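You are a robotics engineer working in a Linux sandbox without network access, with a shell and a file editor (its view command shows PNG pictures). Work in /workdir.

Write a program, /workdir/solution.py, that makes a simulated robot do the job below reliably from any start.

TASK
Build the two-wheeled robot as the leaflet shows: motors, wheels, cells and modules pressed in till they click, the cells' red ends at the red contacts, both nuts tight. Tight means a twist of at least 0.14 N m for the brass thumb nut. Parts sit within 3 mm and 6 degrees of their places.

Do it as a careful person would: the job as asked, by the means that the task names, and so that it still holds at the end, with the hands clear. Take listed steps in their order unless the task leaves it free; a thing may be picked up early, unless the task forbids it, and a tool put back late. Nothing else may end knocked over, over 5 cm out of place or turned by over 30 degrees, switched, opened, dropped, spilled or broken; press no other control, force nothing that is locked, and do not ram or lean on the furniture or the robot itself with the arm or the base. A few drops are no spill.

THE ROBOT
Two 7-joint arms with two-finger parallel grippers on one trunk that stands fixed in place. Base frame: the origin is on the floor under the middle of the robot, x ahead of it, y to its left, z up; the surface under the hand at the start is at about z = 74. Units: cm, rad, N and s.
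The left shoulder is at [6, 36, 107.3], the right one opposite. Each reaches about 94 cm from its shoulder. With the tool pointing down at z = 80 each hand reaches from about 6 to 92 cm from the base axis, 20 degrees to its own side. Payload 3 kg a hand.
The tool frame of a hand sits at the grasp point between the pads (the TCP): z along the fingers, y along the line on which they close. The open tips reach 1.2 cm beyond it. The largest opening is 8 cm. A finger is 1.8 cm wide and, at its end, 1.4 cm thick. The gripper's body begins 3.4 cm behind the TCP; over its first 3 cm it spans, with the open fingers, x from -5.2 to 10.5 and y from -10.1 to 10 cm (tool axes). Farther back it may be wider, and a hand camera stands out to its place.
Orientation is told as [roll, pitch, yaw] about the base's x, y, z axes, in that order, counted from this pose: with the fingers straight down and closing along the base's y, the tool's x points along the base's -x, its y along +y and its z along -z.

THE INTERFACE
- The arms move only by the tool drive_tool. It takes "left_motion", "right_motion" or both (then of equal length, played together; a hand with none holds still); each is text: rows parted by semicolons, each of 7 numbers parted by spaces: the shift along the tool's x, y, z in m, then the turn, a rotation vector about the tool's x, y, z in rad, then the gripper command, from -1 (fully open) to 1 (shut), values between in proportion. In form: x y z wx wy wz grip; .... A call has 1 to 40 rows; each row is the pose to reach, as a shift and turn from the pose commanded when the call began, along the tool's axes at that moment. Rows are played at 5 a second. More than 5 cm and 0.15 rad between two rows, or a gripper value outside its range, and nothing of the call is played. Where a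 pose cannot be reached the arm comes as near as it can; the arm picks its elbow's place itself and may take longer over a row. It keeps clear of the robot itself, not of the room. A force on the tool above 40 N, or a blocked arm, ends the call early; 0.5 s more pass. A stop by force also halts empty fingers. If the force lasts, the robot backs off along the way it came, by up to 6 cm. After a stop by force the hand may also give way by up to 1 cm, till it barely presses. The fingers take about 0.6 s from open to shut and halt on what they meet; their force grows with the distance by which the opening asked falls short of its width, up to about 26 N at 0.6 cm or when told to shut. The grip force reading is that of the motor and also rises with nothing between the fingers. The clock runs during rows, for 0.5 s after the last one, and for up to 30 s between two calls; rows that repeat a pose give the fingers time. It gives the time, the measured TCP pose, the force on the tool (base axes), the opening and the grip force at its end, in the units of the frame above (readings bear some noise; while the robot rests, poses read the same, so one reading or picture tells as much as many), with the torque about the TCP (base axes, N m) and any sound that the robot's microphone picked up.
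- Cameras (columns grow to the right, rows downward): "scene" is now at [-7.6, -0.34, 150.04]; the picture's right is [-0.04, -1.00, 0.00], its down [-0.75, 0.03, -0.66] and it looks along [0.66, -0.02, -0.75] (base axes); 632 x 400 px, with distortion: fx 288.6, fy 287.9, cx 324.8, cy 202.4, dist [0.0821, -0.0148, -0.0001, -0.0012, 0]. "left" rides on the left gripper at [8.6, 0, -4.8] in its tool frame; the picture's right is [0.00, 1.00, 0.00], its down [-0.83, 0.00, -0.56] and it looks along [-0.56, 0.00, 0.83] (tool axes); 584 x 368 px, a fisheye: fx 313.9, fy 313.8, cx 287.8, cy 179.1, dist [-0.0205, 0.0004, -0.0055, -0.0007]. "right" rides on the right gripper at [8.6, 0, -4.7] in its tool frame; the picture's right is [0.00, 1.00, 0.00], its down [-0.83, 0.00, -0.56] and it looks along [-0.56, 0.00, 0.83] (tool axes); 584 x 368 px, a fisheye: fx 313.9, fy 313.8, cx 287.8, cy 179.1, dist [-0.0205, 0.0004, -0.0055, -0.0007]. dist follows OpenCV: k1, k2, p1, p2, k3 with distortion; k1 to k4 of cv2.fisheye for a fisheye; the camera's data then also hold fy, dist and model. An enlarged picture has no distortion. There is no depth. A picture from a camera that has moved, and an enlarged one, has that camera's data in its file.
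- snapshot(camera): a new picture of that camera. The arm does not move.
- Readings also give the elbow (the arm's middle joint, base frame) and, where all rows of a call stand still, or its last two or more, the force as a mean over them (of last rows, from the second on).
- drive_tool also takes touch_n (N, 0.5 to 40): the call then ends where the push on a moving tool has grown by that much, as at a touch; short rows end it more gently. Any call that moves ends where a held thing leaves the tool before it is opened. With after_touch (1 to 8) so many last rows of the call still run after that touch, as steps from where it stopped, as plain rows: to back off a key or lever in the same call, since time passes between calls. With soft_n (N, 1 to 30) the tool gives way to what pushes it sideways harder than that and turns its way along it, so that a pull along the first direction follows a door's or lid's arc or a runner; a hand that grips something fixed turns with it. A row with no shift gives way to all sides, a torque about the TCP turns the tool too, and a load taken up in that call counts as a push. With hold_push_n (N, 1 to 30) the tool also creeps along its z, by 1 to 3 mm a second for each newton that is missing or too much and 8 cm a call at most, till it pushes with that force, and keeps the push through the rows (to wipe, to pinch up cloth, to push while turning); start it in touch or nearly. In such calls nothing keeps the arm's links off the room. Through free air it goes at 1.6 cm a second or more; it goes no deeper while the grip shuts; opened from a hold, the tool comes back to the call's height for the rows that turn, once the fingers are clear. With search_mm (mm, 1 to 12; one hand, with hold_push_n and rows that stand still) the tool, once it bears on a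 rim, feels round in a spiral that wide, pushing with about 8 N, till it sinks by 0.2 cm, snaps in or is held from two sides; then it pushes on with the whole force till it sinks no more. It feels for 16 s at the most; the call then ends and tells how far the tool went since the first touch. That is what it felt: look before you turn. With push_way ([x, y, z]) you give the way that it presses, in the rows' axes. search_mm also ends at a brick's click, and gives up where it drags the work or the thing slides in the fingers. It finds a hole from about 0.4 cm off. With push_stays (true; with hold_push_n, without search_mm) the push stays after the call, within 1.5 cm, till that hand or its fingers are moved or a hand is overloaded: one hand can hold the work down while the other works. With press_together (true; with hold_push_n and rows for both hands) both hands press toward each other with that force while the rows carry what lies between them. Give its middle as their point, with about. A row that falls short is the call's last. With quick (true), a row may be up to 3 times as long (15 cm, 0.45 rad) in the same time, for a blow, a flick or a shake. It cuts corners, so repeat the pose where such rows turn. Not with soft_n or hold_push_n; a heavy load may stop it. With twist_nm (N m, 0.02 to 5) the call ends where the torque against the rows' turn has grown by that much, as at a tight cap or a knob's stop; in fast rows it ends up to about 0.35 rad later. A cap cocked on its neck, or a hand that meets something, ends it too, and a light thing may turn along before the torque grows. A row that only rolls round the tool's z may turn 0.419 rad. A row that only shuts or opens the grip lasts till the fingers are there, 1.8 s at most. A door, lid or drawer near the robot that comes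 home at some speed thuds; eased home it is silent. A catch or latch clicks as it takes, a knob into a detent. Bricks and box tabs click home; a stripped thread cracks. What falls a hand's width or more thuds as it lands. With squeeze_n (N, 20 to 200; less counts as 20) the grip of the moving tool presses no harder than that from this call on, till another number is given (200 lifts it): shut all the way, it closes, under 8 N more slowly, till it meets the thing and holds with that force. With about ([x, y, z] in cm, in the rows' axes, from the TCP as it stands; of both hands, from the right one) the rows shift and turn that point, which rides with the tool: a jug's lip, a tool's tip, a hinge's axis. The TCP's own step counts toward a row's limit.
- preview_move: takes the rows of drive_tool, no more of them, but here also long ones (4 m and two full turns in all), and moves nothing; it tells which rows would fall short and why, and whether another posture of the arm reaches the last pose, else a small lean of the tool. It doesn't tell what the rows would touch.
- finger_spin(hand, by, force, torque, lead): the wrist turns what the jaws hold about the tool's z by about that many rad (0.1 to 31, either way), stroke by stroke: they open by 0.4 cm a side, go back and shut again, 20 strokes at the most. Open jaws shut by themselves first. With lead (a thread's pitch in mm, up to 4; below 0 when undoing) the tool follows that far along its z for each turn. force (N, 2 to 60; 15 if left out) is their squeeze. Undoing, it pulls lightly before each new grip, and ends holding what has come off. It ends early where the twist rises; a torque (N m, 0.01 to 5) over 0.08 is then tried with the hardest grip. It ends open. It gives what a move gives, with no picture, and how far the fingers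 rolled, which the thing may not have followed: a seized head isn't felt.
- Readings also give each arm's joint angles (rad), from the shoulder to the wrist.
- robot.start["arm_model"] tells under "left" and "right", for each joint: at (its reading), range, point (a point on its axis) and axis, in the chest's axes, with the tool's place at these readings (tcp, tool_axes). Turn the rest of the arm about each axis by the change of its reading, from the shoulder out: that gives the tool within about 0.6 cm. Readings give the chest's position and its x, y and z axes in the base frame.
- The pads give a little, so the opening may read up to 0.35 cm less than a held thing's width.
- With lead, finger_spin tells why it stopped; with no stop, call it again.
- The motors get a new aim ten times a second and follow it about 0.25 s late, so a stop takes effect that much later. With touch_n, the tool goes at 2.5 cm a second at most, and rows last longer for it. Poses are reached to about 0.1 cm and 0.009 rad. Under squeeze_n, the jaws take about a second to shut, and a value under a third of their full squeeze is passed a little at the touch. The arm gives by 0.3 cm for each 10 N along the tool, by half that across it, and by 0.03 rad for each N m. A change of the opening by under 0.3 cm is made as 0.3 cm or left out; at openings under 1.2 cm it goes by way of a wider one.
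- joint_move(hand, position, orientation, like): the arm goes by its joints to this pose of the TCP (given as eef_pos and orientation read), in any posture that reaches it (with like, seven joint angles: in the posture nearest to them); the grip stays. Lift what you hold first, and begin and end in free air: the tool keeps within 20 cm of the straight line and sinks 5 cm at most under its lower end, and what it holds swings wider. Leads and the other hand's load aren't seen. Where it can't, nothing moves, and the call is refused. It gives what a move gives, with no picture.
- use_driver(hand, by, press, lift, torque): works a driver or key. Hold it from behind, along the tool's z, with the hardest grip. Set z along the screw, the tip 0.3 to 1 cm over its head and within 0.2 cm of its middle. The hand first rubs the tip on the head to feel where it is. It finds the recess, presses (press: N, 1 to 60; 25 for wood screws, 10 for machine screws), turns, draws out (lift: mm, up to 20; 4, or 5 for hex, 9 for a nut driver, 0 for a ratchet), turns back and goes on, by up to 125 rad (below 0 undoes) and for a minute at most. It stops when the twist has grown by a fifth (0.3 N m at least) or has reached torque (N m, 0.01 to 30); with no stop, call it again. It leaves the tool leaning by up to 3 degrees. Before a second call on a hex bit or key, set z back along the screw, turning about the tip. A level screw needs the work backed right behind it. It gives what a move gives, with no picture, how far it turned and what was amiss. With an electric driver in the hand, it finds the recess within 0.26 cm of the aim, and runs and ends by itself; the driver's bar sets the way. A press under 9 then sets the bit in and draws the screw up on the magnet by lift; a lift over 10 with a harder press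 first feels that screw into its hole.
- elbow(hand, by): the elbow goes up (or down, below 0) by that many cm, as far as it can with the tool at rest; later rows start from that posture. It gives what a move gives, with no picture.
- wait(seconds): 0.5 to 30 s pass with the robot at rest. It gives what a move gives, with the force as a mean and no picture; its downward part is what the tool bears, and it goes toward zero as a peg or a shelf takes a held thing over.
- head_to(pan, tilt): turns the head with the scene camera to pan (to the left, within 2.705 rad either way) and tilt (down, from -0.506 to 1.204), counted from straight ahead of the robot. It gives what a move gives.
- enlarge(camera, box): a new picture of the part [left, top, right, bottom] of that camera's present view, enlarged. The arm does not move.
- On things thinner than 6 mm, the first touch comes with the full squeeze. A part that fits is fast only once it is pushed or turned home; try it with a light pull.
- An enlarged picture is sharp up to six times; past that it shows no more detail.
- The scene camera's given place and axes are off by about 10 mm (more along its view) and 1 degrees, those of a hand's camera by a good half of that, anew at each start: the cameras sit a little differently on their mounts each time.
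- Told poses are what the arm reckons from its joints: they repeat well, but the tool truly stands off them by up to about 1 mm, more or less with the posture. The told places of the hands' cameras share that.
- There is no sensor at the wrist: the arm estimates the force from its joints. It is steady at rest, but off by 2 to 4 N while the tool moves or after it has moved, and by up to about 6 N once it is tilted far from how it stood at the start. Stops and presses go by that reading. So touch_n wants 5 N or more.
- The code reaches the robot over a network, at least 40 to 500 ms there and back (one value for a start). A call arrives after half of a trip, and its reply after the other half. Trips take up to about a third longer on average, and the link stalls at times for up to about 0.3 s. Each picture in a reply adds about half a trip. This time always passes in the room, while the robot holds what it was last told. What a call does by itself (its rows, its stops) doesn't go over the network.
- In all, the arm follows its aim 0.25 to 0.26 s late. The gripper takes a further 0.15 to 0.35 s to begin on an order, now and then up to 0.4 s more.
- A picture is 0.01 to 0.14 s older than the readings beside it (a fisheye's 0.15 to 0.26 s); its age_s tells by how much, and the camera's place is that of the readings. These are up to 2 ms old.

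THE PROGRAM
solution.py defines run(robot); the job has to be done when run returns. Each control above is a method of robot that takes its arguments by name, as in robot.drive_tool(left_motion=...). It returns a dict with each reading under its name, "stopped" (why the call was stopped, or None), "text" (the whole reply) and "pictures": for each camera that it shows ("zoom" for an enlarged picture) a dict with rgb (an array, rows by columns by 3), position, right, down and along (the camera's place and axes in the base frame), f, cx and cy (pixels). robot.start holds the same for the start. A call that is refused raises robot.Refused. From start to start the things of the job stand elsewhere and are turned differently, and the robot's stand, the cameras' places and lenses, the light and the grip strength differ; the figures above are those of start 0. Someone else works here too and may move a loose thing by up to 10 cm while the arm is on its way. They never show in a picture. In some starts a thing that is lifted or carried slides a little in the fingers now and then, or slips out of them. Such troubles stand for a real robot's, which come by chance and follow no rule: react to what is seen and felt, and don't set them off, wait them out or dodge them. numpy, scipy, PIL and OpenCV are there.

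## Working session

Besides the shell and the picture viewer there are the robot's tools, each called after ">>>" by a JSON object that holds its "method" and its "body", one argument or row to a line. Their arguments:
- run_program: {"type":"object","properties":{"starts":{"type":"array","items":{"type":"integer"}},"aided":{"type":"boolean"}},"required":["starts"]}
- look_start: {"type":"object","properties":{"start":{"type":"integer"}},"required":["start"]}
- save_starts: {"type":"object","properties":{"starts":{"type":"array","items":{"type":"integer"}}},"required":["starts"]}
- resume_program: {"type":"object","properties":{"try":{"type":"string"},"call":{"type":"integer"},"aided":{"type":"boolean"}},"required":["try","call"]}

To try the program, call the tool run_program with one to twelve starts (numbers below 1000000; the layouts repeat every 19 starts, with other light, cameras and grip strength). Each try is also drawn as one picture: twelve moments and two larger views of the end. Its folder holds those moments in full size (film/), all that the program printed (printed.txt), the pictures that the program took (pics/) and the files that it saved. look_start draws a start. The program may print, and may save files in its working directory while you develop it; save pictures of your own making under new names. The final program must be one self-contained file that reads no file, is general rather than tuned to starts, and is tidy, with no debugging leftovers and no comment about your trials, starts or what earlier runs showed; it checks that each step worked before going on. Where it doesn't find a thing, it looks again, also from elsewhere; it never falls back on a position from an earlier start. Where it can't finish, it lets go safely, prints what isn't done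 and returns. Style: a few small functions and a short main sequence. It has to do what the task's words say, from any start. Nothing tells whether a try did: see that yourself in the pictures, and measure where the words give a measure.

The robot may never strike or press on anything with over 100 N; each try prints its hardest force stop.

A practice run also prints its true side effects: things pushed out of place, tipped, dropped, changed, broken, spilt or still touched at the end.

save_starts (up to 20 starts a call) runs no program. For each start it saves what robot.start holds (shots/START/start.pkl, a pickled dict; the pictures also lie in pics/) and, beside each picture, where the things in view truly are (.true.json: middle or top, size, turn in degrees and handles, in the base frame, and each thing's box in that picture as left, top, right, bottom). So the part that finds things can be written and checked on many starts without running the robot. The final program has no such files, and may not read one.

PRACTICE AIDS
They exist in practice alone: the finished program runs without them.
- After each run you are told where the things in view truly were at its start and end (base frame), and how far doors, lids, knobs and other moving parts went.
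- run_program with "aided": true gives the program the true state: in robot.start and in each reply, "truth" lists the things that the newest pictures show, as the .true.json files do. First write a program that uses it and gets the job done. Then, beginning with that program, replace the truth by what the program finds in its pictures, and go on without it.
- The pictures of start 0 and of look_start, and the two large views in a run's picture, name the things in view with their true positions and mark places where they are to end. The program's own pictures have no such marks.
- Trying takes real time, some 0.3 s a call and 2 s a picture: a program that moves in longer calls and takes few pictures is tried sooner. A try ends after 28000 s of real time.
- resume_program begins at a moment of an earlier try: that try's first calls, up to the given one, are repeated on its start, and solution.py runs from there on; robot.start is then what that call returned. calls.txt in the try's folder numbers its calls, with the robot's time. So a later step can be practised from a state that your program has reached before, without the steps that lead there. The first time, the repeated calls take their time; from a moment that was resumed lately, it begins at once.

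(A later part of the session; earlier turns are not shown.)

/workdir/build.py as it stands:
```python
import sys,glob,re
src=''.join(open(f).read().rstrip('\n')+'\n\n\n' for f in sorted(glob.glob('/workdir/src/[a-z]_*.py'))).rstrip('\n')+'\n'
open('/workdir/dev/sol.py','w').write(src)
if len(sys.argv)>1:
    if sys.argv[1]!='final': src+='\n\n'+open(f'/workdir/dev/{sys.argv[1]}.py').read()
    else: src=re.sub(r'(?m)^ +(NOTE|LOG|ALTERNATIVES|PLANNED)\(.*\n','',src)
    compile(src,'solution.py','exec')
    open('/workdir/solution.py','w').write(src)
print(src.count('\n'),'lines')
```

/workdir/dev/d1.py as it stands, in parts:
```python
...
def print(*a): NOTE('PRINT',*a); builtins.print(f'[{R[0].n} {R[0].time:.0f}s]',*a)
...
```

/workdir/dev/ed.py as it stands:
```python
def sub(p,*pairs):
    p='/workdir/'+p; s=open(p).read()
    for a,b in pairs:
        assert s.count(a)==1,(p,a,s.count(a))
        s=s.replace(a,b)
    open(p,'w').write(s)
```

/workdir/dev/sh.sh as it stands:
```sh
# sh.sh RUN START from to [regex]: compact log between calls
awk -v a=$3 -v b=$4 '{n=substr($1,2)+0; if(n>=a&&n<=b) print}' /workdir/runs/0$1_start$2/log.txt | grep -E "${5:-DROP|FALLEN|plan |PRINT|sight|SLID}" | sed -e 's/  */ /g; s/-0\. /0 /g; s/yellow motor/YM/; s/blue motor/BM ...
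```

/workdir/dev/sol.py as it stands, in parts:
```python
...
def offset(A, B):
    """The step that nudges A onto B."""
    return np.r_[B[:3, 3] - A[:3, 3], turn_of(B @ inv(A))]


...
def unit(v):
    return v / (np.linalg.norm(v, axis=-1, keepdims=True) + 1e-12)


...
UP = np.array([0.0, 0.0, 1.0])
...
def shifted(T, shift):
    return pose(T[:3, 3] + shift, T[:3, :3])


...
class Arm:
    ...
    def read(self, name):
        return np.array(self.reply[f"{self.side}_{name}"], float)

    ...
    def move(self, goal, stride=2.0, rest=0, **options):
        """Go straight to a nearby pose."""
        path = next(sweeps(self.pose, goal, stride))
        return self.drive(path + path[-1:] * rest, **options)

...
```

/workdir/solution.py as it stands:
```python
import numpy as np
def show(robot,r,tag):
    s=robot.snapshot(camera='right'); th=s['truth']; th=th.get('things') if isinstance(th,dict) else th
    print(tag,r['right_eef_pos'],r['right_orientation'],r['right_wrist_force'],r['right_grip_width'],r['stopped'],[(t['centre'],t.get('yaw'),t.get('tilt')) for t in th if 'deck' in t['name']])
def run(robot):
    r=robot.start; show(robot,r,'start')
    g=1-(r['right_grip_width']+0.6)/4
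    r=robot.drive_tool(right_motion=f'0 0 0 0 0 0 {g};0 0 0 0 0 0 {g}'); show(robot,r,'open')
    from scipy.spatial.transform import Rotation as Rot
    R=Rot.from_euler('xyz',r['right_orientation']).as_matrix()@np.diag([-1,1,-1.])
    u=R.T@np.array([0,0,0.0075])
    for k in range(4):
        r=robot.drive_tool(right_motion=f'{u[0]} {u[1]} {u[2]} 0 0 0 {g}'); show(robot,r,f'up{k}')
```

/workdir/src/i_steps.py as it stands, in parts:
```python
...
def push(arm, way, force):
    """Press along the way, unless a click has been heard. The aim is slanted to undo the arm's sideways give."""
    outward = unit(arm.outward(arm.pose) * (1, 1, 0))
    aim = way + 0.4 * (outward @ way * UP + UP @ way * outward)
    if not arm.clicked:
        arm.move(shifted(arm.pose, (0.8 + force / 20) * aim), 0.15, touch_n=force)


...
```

```bash
cd /workdir/dev; cat > e.py <<'E'
from ed import sub
sub('src/i_steps.py',('''    """Press along the way, unless a click has been heard. The aim is slanted to undo the arm's sideways give."""
    outward = unit(arm.outward(arm.pose) * (1, 1, 0))
    aim = way + 0.4 * (outward @ way * UP + UP @ way * outward)
    if not arm.clicked:
        arm.move(shifted(arm.pose, (0.8 + force / 20) * aim), 0.15, touch_n=force)
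''','''    """Press along the way and ease off, unless a click has been heard. The aim is slanted to undo the arm's sideways give."""
    outward = unit(arm.outward(arm.pose) * (1, 1, 0))
    aim = shifted(arm.pose, (0.8 + force / 12) * (way + 0.4 * (outward @ way * UP + UP @ way * outward)))
    if not arm.clicked and arm.move(aim, 0.15, touch_n=force):
        arm.move(shifted(arm.pose, offset(aim, arm.pose)[:3]), 0.5)
'''))
E
python e.py; cd ..; python build.py; bash dev/sh.sh 30 114 425 460 "." 170 | head -14; echo; grep -n -i -B4 -A3 -E "above 40|40 N|too (large|great)|force on" runs/030_start118/log.txt | sed 's/  */ /g' | cut -c1-260 | head -20
```

```text
1826 lines
[425] {'touch_n': 8} pos [68.76, 7.14, 82.23] F [0.4, 0.2, 0.0] w 2.26 | touch7 | 
[426] {'hold_push_n': 10, 'search_mm': 3} pos [68.78, 7.0, 81.81] F [0.9, 0.8, 1.0] w 2.26 | stopped in row 10 (right hand): it sank and bears again, or is held from two 
[427] {'touch_n': 6} pos [68.83, 7.01, 81.81] F [0.9, 0.2, 0.0] w 2.26 | touch3 | 
[427] short 0.15134881154452806
[428] {'touch_n': 22} pos [68.78, 7.04, 81.68] F [2.3, 0.2, 0.3] w 2.26 | touch11 | heard: snap
[430] STEP 13 buzzer at call 430
[430] plan buzzer [-1.97 -14.51 -2.13] [0. 0 1.] gc 0.2 right cost -0.4 direct w 1.8 leans 0 0
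[432] sight buzzer [0.04 -0.03 -0.02 -0.04 -0.03 9.82] 0.78
[432] plan buzzer [-1.93 -14.54 -2.15] [0. 0 1.] gc 0.2 right cost -0.3 direct w 1.8 leans 0 0
[434] sight buzzer [-0.02 0. -0.02 -0.01 -0.04 -0.09] 0.78
[439] PRINT buzzer: it was not gripped as meant
[449] FALLEN buzzer [-5.53 -21.96 -2.17] up [0 0. 1.] yaw -15 seen 0.77 q 2.86 truth [-5.46 -21.99 -2.17] tilt 0 yaw -105.0
[449] plan buzzer [-5.53 -21.96 -2.17] [0 0. 1.] gc 0.2 right cost 0.5 direct w 1.8 leans 0 0
[451] sight buzzer [0 -0.02 0 -0.03 -0.02 -0.5 ] 0.77

184-[525 1430s] {'touch_n': 22} pos [63.76, 1.91, 81.73] F [2.2, 0.2, -0.9] w 2.27 | touch13 | heard: snap
185-[527 1433s] STEP 13 buzzer at call 527
186-[527 1433s] DRAG buzzer [16.78 -7.07 -2.13] [-0. 0. 1.] by [-4.5 -7.79 0. ] right [0. 0. 0.]
187-[529 1447s] {'touch_n': 6} pos [78.3, -8.01, 77.06] F [0.3, -1.4, 4.0] w 0.0 | | 
188:[531 1451s] {'touch_n': 18} pos [75.39, -13.03, 77.04] F [2.0, -1.2, -1.4] w 0.0 | stopped in row 14 (right hand): the force on the tool passed its limit at 40 N (the readings are from after the stop); the commanded pose is now the measured one | 
189-[540 1468s] FALLEN buzzer [ 14. -11.69 -2.22] up [-0. -0.01 1. ] yaw 88 seen 0.74 q 3.05 truth [ 13.93 -11.75 -2.21] tilt 0 yaw -2.0
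190-[540 1468s] plan buzzer [ 14. -11.69 -2.22] [-0. -0.01 1. ] gc 0.2 right cost 1.3 direct w 1.8 gap 0.6 leans 1 0
191-[542 1486s] sight buzzer [-0.01 -0.02 0.02 0.08 0.17 -0.18] 0.78
```

```bash
cd /workdir; cat src/g_find.py src/h_survey.py
```

```text
# ---------------------------------------------------------------- finding things

def evenly_lit(tints, scale):
    """Tints with the slow changes of brightness taken out, as the bare table and mat show them."""
    misses = tints[..., None, :] - TINTS[GROUNDS]
    nearest = np.linalg.norm(misses[..., 1:], axis=-1).argmin(-1)
    miss, light = np.take_along_axis(misses, nearest[..., None, None], -2)[..., 0, :], 0
    for spread in (0.3, 0.12):
        weight = np.exp(-0.5 * (((miss[..., 1:] / 0.04) ** 2).sum(-1) + ((miss[..., 0] - light) / spread) ** 2))
        light = cv2.GaussianBlur(weight * miss[..., 0], (0, 0), 1.5 * scale) / (cv2.GaussianBlur(weight, (0, 0), 1.5 * scale) + 0.02)
    return tints - light[..., None] * np.float32((1, 0, 0))


def sharp_edges(rgb, scale):
    """From 0 to 1: how near each pixel is to an edge that is crisper than a shadow's."""
    fine, coarse = (cv2.GaussianBlur(np.log(rgb + 0.15), (0, 0), blur) for blur in (0.7, 1.6))
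    return cv2.GaussianBlur(np.tanh((np.abs(fine - coarse).mean(-1) / 0.02) ** 2), (0, 0), 0.08 * scale)


class Evidence:
    """For each pixel of a view, at half its size: how much better each paint explains it than the table and the known things do.

    A pale thing looks like the table or like a shadow on it, so for that the edges count too, and shadows less.
    """

    def __init__(self, view, things=(), pale=False):
        self.view, self.scale = view, view.f / 2 / (view.eye[2] - TABLE)
        rgb = cv2.resize(view.rgb, None, fx=0.5, fy=0.5, interpolation=cv2.INTER_AREA)
        tints = evenly_lit(tint(rgb), self.scale)
        self.maps = np.array([likeness(tints, paint) for paint in range(len(PAINTS))])
        light, *colour = np.moveaxis((tints[..., None, :] - TINTS[GROUNDS]) / (0.1, 0.045, 0.045), -1, 0)
        shade = np.where(light < 0, np.minimum(light ** 2, 0.5 + light ** 2 / 25 if pale else 3 + light ** 2 / 9), light ** 2)
        usual, painted = np.exp(-0.5 * (shade + np.square(colour).sum(0))).max(-1), self.painted(things)
        for paint in np.unique(painted[painted != UNKNOWN]):
            usual = np.maximum(usual, self.maps[paint] * self.widened(painted == paint))
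        self.maps = np.log((self.maps + 0.05) / (usual + 0.05)).astype(np.float32)
        self.edges = (sharp_edges(rgb, self.scale) - 0.3) * ~self.widened(painted != UNKNOWN) * pale
        self.open = np.pad(np.ones(np.subtract(usual.shape, 2), bool), 1)
        self.leave_out()

    def painted(self, things):
        """The paint that the things give each pixel."""
        image = np.full(self.maps.shape[1:], UNKNOWN, np.int16)
        solids = [(PAINTS.index(paint), carry(T, points)) for shape, T in things for paint, points in shape.solids]
        for paint, points in sorted(solids, key=lambda solid: solid[1][:, 2].max()):
            pixels = np.clip(self.view.project(points) / 2, -3000, 3000)
            cv2.fillConvexPoly(image, cv2.convexHull(pixels.round().astype(np.int32)), paint)
        return image

    def widened(self, mask):
        return cv2.dilate(mask.astype(np.uint8), np.ones((int(0.6 * self.scale) | 1,) * 2, np.uint8)) > 0

    def leave_out(self, *things):
        self.open &= ~self.widened(self.painted(things) != UNKNOWN)
        self.maps *= self.open
        self.edges *= self.open

    def cells(self, points):
        pixels = (self.view.project(points) / 2 + 0.25).astype(int)
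        return np.clip(pixels[..., 1], 0, self.open.shape[0] - 1), np.clip(pixels[..., 0], 0, self.open.shape[1] - 1)

    def scores(self, shape, T, shifts, count):
        """The evidence, in square centimetres, for the shape at T moved by each of the shifts."""
        view, middle = self.view, carry(T, shape.middle)
        line = np.linspace(-1, 1, count) * shape.radius
        ahead = unit(middle - view.eye)
        across = unit(np.cross(ahead, view.T[:3, 1]))
        rays = unit(middle - view.eye + line[:, None, None] * across + line[:, None] * np.cross(ahead, across)).reshape(-1, 3)
        depth, paint = shape.cast(T, view.eye, rays)
        hit, step = paint != UNKNOWN, line[1] - line[0]
        rows, columns = self.cells(view.eye + rays[hit] * depth[hit, None] + shifts[:, None])
        scores = self.maps[paint[hit], rows, columns].sum(-1) * step ** 2
        border = np.any([paint != np.roll(paint, away) for away in (1, -1, count, -count)], 0)[hit]
        return scores + 1.7 * self.edges[rows[:, border], columns[:, border]].sum(-1) * step

    def best(self, shape, poses, reach, steps, count):
        """The likeliest of the poses, each moved up to the reach over the table, and its evidence."""
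        shifts = np.array(list(product(*(np.linspace(-far, far, steps) for far in np.broadcast_to(reach, 2)), [0])))
        scores = np.array([self.scores(shape, T, shifts, count) for T in poses])
        which, where = np.unravel_index(scores.argmax(), scores.shape)
        return shifted(poses[which], shifts[where]), scores.max()

    def strength(self, shape, blur):
        """How much the shape's paints and edges stand out, blurred by this share of its size."""
        both = self.maps[np.unique(shape.paint)].max(0).clip(0) + self.edges.clip(0)
        return cv2.GaussianBlur(both, (0, 0), blur * shape.radius * self.scale)

    def spots(self, shape, things):
        """Shifts from the table's origin to where the shape's paints stand out, on the table or on one of the things."""
        strength, size, eye = self.strength(shape, 0.25), int(2 * shape.radius * self.scale) | 1, self.view.eye
        peaks = np.argwhere((strength == cv2.dilate(strength, np.ones((size, size), np.uint8))) & (strength > 0.4))
        rays = self.view.rays(peaks[np.argsort(-strength[tuple(peaks.T)])[:6], ::-1] * 2)
        for ray, depth in zip(rays, cast(things, eye, rays)[0]):
            for level in {TABLE, max(TABLE, eye[2] + depth * ray[2])}:
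                x, y, _ = eye + ray * (level + 1.3 - eye[2]) / ray[2]
                if -38 < x < 28 and abs(y) < 52:
                    yield x, y, level - TABLE


def bedded(kind, T):
    """T at the height of the holder that is made for this kind, if it lies over that."""
    for holder, spot, reach, height in BEDS:
        if holder == kind and np.abs(T[:2, 3] - spot).max() < reach:
            return at_height(T, TABLE + height)
    return T


Sighting = namedtuple("Sighting", "score seen kind pose")


def merit(sighting):
    return sighting.score * sighting.seen


def middle_of(sighting):
    return carry(sighting.pose, SHAPES[sighting.kind].middle)


def sunk(sighting, others, depth):
    """Whether a sighting reaches this deep into the table or into the other things."""
    shape = SHAPES[sighting.kind]
    points = carry(sighting.pose, np.r_[shape.points, [shape.middle + (0.5, 0, 0)]])
    return points[:, 2].min() < TABLE - depth or any(other.holds(carry(inv(T), points), -depth) for other, T in others)


def plausible(sighting, others):
    return sighting.score > 0.2 * SHAPES[sighting.kind].radius ** 2 and not sunk(sighting, others, 0.45)


def overturned(T, pivot):
    """T turned by half a turn about each of its axes through a point."""
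    return [T @ pose(pivot, np.pi * axis) @ pose(-pivot) for axis in np.eye(3)]


def recognise(evidence, kind, rough, others, maybe_askew):
    """Refine a rough pose of a resting part, trying the other turns that look alike as well."""
    shape, askew = SHAPES[kind], (0.5, 0.5, 0.5, 0.15, 0.15, 0.15)
    flat = (0.5, 0.5, 0.03, 0.003, 0.003, 0.1 if len(spun(kind, rough)) > 1 else 0.001)
    slacks = [askew] if kind == "deck" else [flat, askew] if maybe_askew else [flat]

    def refined(T):
        T, seen, *_ = surest(*(fit(shape, T, [evidence.view], slack, 0.2 + 0.13 * shape.radius, others, count=500) for slack in slacks))
        return Sighting(evidence.best(shape, [T], 0.05, 3, 60)[1], seen, kind, T)
    found = [refined(bedded(kind, rough))]
    if found[0].seen > 0.25:
        turns = [evidence.best(shape, [T], 0.12, 3, 44) for T in spun(kind, found[0].pose)]
        scores = np.array([score for _, score in turns])
        peaks = (scores > np.roll(scores, 1)) & (scores >= np.roll(scores, -1)) & (scores > 0.8 * scores[0])
        found += [refined(turns[k][0]) for k in np.argsort(-scores) if peaks[k] and k][:3]
    if "motor" in kind and maybe_askew and abs(rough[2, 2]) > 0.9:
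        found.append(refined(overturned(found[0].pose, shape.middle * (1, 0, 1))[0]))
    ALTERNATIVES(found)
    best = max(found, key=merit)
    if kind == "wheel":
        return best._replace(pose=evidence.best(shape, [best.pose, best.pose @ pose(turn=(0, 0, np.pi))], 0, 1, 150)[0])
    return best


def suspects(evidence, kinds, supports, ways):
    """Rough sightings of the kinds in so many of their ways to lie, best first. What is left out meanwhile is passed over."""
    rough = []
    for kind in kinds:
        shape = SHAPES[kind]
        for spot, T in product(evidence.spots(shape, supports), restings(kind)[:ways]):
            found, score = evidence.best(shape, spun(kind, shifted(T, spot)), 0.7 * shape.radius, 15, 18)
            rough.append(Sighting(score, 0, kind, found))
    for sighting in sorted(rough, key=lambda sighting: -sighting.score):
        shape = SHAPES[sighting.kind]
        if evidence.best(shape, [sighting.pose], 0, 1, 18)[1] > max(0.6 * sighting.score, 0.3 * shape.radius ** 2):
            yield sighting


def laid_out(evidence, kinds, others):
    """The parts of the given kinds that a view shows lying the way they are laid out, and whether it leaves no doubt of them."""
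    for _, _, kind, T in suspects(evidence, kinds, (), 1):
        shape, found = SHAPES[kind], recognise(evidence, kind, T, others, maybe_askew=False)
        whole = evidence.open[evidence.cells(carry(found.pose, shape.wires))].mean()
        LOG(found, whole)
        if found.seen > 0.45 and plausible(found, others):
            evidence.leave_out((shape, found.pose))
            yield found, whole > 0.85 and found.score > min(shape.radius ** 2, 4)


def lattice(reach, steps=3):
    return np.array(list(product(np.linspace(-reach, reach, steps), repeat=3)))


def attitudes(kind):
    """Poses of a part with all sorts of sides downward, those that it can rest on first."""
    axis = 2 if kind == "buzzer" else ROUND_ABOUT.get(kind)
    downs = [unit(way) for way in lattice(1) if way.any()]
    if axis:
        downs = [np.roll((np.cos(angle), np.sin(angle), 0), axis) for angle in np.radians(range(20, 180, 28))]
    return restings(kind) + [lying(kind, down) for down in downs]


def fallen(evidences, kind, near, others):
    """From views of several sides: the sighting of a part near a point that may lie any way round, or None."""
    shape, views = SHAPES[kind], [evidence.view for evidence in evidences]

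    def rated(T, shifts, count):
        T = shifted(T, UP * max(0, TABLE - carry(T, shape.points)[:, 2].min() - shifts[:, 2].min() - 0.15))
        scores = np.mean([evidence.scores(shape, T, shifts, count) for evidence in evidences], 0)
        return Sighting(scores.max(), 0, kind, shifted(T, shifts[scores.argmax()]))

    def likeliest(poses, shifts, count, most):
        ranked = sorted((rated(T, shifts, count) for T in poses), key=lambda found: -found.score)
        return list(islice((found.pose for found in ranked if not sunk(found, others, 0.85)), most))

    def refined(T):
        for reach in (0.3 + 0.13 * shape.radius, 0.3):
            T, seen, *_ = fit(shape, T, views, (0.5, 0.5, 0.5, 0.3, 0.3, 0.3), reach, others, count=300)
        return rated(T, lattice(0, 1), 50)._replace(seen=seen, pose=T)
    points = near + lattice(shape.radius + 2.5, 41)
    points = points[points[:, 2] > TABLE + 0.5]
    centre = points[np.argmax(sum(np.sqrt(evidence.strength(shape, 0.4))[evidence.cells(points)] for evidence in evidences))]
    on_table = [S for T in restings(kind) for S in spun(kind, shifted(T, centre * (1, 1, 0)))]
    anywhere = [S for T in attitudes(kind) for S in spun(kind, shifted(T, centre - carry(T, shape.middle)))]
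    turns, near_by = [pose(shape.middle, turn) @ pose(-shape.middle) for turn in lattice(0.2)], lattice(0.09 * shape.radius)
    tipped = [S for T in likeliest(anywhere, 2 * near_by, 18, 12) for S in likeliest(T @ turns, near_by, 24, 1)]
    found = [refined(T) for T in likeliest(on_table, lattice(1.6, 17)[8::17], 18, 4) + likeliest(tipped, near_by / 2, 24, 7)]
    for pivot in (shape.solids[0][1].mean(0), shape.middle * (1, 0, 1)) if found else ():
        found += [refined(T) for T in overturned(max(found, key=merit).pose, pivot)]
    best = max((sighting for sighting in found if plausible(sighting, others)), key=merit, default=None)
    LOG(best or max(found, key=merit, default=None), -1)
    return best if best and best.seen > 0.44 else None


def viewpoint(arm, point, yaw, pitch, distance):
    """The hand pose whose camera looks at a point from this far."""
    T = hand_pose(ORIGIN, yaw, pitch)
    camera = T @ arm.camera
    return shifted(T, point - distance * camera[:3, 2] - camera[:3, 3])
# ---------------------------------------------------------------- getting to know the bench

TABLE_HEIGHT = 74.0
FRONT = np.array((-15.0, 0.0))
CALIBRATION_VIEWS = ((0.9, -0.3, 24), (0, -0.45, 26), (0, 0.4, 20), (-0.9, 0.3, 21), (-1.7, -0.15, 24))
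FIRST_SWEEP = ((7, 11), (7, 33), (-20, 33), (-20, 11), (-20, -11), (-20, -33), (7, -33), (7, -11))
SECOND_SWEEP = tuple(product((-5, 15, -28), (0, 22, -22, 44, -44)))


def patch(xs, ys):
    return np.stack(np.meshgrid(xs, ys, [TABLE]), -1).reshape(-1, 3)


def colour_of(view, points):
    pixels = view.project(points)
    return np.median(view.colours(pixels[view.shows(pixels)][None])[0], 0)


def yawed(at, most, count):
    return [pose(at, (0, 0, yaw)) for yaw in np.linspace(-most, most, count)]


def face(bench, arms, point, yaw, pitch, distance):
    """Bring the first of the arms that can do it to look at a point from about this direction. Returns that arm, or None."""
    for less, arm in product((0, 0.15, 0.3, 0.5), arms):
        T = viewpoint(arm, point, arm.sign * yaw, pitch - less, distance)
        if arm.strain(shifted(T, 2 * arm.outward(T))) < np.inf:
            arm.opening = 8
            try:
                travel(bench, arm, T)
                return arm
            except Trouble:
                park(bench, arm)
    return None


def look_from(bench, arms, point, radius, *direction):
    arm = face(bench, arms, point, *direction)
    return arm and arm.look(point, radius)


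def locate_chassis(bench):
    """Roughly where the chassis stands, from the head's camera; both arms take that as their frame."""
    for pan in (0.0, 0.3, -0.3):
        bench.robot.head_to(pan=pan, tilt=0.85)
        picture = bench.robot.enlarge(camera="scene", box=[166, 105, 466, 295])["pictures"]["zoom"]
        ahead = np.array(picture["along"])
        frame = pose(picture["position"] + ahead * (TABLE_HEIGHT - TABLE - picture["position"][2]) / ahead[2])
        view = View(picture, inv(frame) @ camera_pose(picture), 1.0)
        view.rgb /= colour_of(view, patch(np.arange(-25, -10), np.arange(-30, 30)))
        T, score = Evidence(view).best(WORKPLACE, yawed(ORIGIN, 0.15, 3), 25, 51, 70)
        NOTE("chassis", (frame @ T)[:3, 3], yaw_of(T), score)
        if score > 120:
            for arm in bench.arms:
                arm.frame = frame @ T
            return
    raise Trouble("the chassis was not found")


def calibrate(bench, arm):
    """Learn from views of the chassis how the camera sits, its colour cast and where this arm has the chassis."""
    beside, slack = patch(np.arange(-11, 13), (-10, -8.5, -7, 7, 8.5, 10)), (1, 1, 1, 0.02, 0.02, 0.03)
    sights, tones = [], []
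    view = look_from(bench, [arm], ORIGIN, 16, 0, 0, 32)
    if view:
        tone = colour_of(view, beside) / PAINT["mat"]
        view.rgb, arm.white = view.rgb / tone.astype(np.float32), arm.white * tone
        T = fit(CHASSIS, Evidence(view).best(WORKPLACE, yawed(ORIGIN, 0.15, 7), 6, 25, 120)[0], [view], slack, 1.0)[0]
        arm.frame = arm.frame @ pose((*T[:2, 3], 0), (0, 0, yaw_of(T)))
    for direction in CALIBRATION_VIEWS:
        view = look_from(bench, [arm], ORIGIN, 11, *direction)
        if view:
            rough = Evidence(view).best(CHASSIS, [HERE], 1.5, 13, 100)[0]
            T, seen, _, firmness = fit(CHASSIS, fit(CHASSIS, rough, [view], slack, 0.8)[0], [view], slack, 0.2)
            if seen > 0.5:
                sights.append((view.T, inv(view.T) @ T, firmness))
                tones.append(colour_of(view, beside) / PAINT["mat"])
    if len(sights) < 3:
        raise Trouble(f"the {arm.side} camera does not show the chassis")
    arm.mount, T, miss = solve_mount(sights)
    arm.frame, arm.white = arm.frame @ T, arm.white * np.median(tones, 0)
    NOTE("mount", len(sights), arm.mount[:3, 3], arm.frame[:3, 3], round(miss, 2))


def leaflet_in(view):
    rough = Evidence(view).best(LEAFLET, yawed((19.5, 0, 0), 0.12, 9), (5, 15), 31, 130)[0]
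    return fit(LEAFLET, rough, [view], (1, 1, 0.02, 0.002, 0.002, 0.03), 0.8)[:2]


def locate_leaflet(bench):
    for arm, (yaw, distance) in product(bench.arms, ((0, 44), (-0.3, 44), (0.3, 38))):
        view = look_from(bench, [arm], (20, 0, 0), 36, yaw, -0.1, distance)
        T, seen = leaflet_in(view) if view else (None, 0)
        NOTE("leaflet", view and T[:2, 3], view and np.degrees(yaw_of(T)), seen)
        if seen > 0.35:
            bench.leaflet = T
            return
    raise Trouble("the leaflet was not found")


def evidence_in(bench, arm, view, kind, but=None):
    """What a view shows of a kind, or of any, besides the work, the fingers, the scenery and the other loose parts."""
    loose = [(part.shape, part.pose) for part in bench.parts if not part.placed and part is not but]
    evidence = Evidence(view, bench.things(but), pale=kind == "spacer")
    evidence.leave_out(fingers(arm), *bench.scenery(), *loose)
    return evidence


def arms_for(bench, point):
    """The arms that need not reach far across for a point, the handier one first."""
    arms = [arm for arm in bench.arms if arm.sign * (arm.frame[1, 3] + point[1]) > -22]
    return sorted(arms, key=lambda arm: -arm.sign * point[1] - 10 * (arm is bench.working))


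def inspect(bench, kind, point):
    """Look at a point from close by and from three sides. The sighting of a part of this kind there, or None."""
    evidences = []
    for yaw in (0, -1.2, 0.9):
        view = look_from(bench, arms_for(bench, point), point, SHAPES[kind].radius + 3.5, yaw - 0.3 * bench.dead_ends, 0.1, 20)
        if view:
            evidences.append(evidence_in(bench, bench.working, view, kind))
    return evidences and fallen(evidences, kind, point, bench.things())


def overlook(bench, kind, spot, yaw, pitch):
    """The evidence in a wide view of a spot of the bench, or None."""
    view = look_from(bench, arms_for(bench, spot), (*spot, TABLE), 16, yaw, pitch, 34)
    return view and evidence_in(bench, bench.working, view, kind)


def take_stock(bench, doubtful=None):
    """Look over the bench for the missing parts that lie the way they are laid out; closer at glimpses and at a doubtful kind."""
    glimpses = []
    for spot in FIRST_SWEEP:
        evidence = bench.missing() and overlook(bench, None, spot, 0, 0.2)
        for found, sure in laid_out(evidence, bench.missing(), around(bench, bench.working, None)) if evidence else ():
            (bench.add if sure and found.kind != doubtful else glimpses.append)(found)
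    for found in sorted(glimpses, key=merit, reverse=True):
        if found.kind in bench.missing() and bench.vacant(middle_of(found)):
            bench.add(inspect(bench, found.kind, middle_of(found)))


def hunt(bench, kind, near):
    """Look for the missing parts of a kind, however they lie: round a point first, then farther and farther off."""
    lookouts, tried = [(spot, 0, 0.2) for spot in FIRST_SWEEP] + [(spot, -0.6, 0) for spot in SECOND_SWEEP], []
    lookouts.sort(key=lambda lookout: np.linalg.norm(lookout[0] - near[:2]))
    for spot, yaw, pitch in [(near[:2], 0, 0.2), (near[:2], -0.8, 0)] + lookouts:
        evidence = kind in bench.missing() and overlook(bench, kind, spot, yaw + 0.5 * bench.dead_ends, pitch)
        for suspect in islice(suspects(evidence, [kind], bench.things(), None), 2) if evidence else ():
            point = middle_of(suspect)
            evidence.leave_out((SHAPES[kind], suspect.pose))
            if kind in bench.missing() and all(np.linalg.norm(point - other) > 1.5 for other in tried):
                tried.append(point)
                bench.add(inspect(bench, kind, point))


def find_again(bench, part):
    bench.parts.remove(part)
    hunt(bench, part.kind, part.middle)


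def review(bench, kind):
    """Find all loose parts anew. Others than this kind that do not show are taken to lie where they were."""
    known = [part for part in bench.parts if not part.placed]
    bench.parts = [part for part in bench.parts if part.placed]
    take_stock(bench, doubtful=kind)
    for part in known:
        if part.kind != kind and bench.vacant(part.middle):
            bench.add(part)
    hunt(bench, kind, next((part.middle for part in known if part.kind == kind), FRONT))


def survey(bench):
    for arm in bench.arms:
        arm.frame = pose((66, 0, TABLE_HEIGHT - TABLE))
        park(bench, arm)
    locate_chassis(bench)
    for arm in reversed(bench.arms):
        calibrate(bench, arm)
    locate_leaflet(bench)
    take_stock(bench)
    for kind in bench.missing():
        hunt(bench, kind, FRONT)
```

```bash
cd /workdir; python build.py final; grep -n -E "NOTE|LOG|PLANNED|ALTERNATIVES|open\(|pickle|truth|#" solution.py | grep -v "# -----" ; python -c "
import ast,sys
t=ast.parse(open('solution.py').read())
names={n.id for n in ast.walk(t) if isinstance(n,ast.Name) and isinstance(n.ctx,ast.Load)}|{n.attr for n in ast.walk(t) if isinstance(n,ast.Attribute)}
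for n in ast.walk(t):
    if isinstance(n,(ast.FunctionDef,ast.ClassDef)) and n.name not in names and not n.name.startswith('__'): print('unused',n.name)
for n in t.body:
    if isinstance(n,ast.Assign):
        for x in ast.walk(n.targets[0]):
            if isinstance(x,ast.Name) and x.id not in names: print('unused',x.id)
    if isinstance(n,(ast.Import,ast.ImportFrom)):
        for a in n.names:
            if (a.asname or a.name) not in names: print('unused import',a.name)
"; wc -l solution.py
```

```text
1815 lines
753:# Where each kind may be pinched: point, direction of the jaws, width, depths on the pads, cost.
1815 solution.py
```

```bash
cd /workdir; cp solution.py final_v2.py; rm -rf src_v6; cp -r src src_v6; df -h /workdir | tail -1; du -sh runs
```

```text
/dev/vda        252G  7.2G   74G   9% /
5.7G	runs
```

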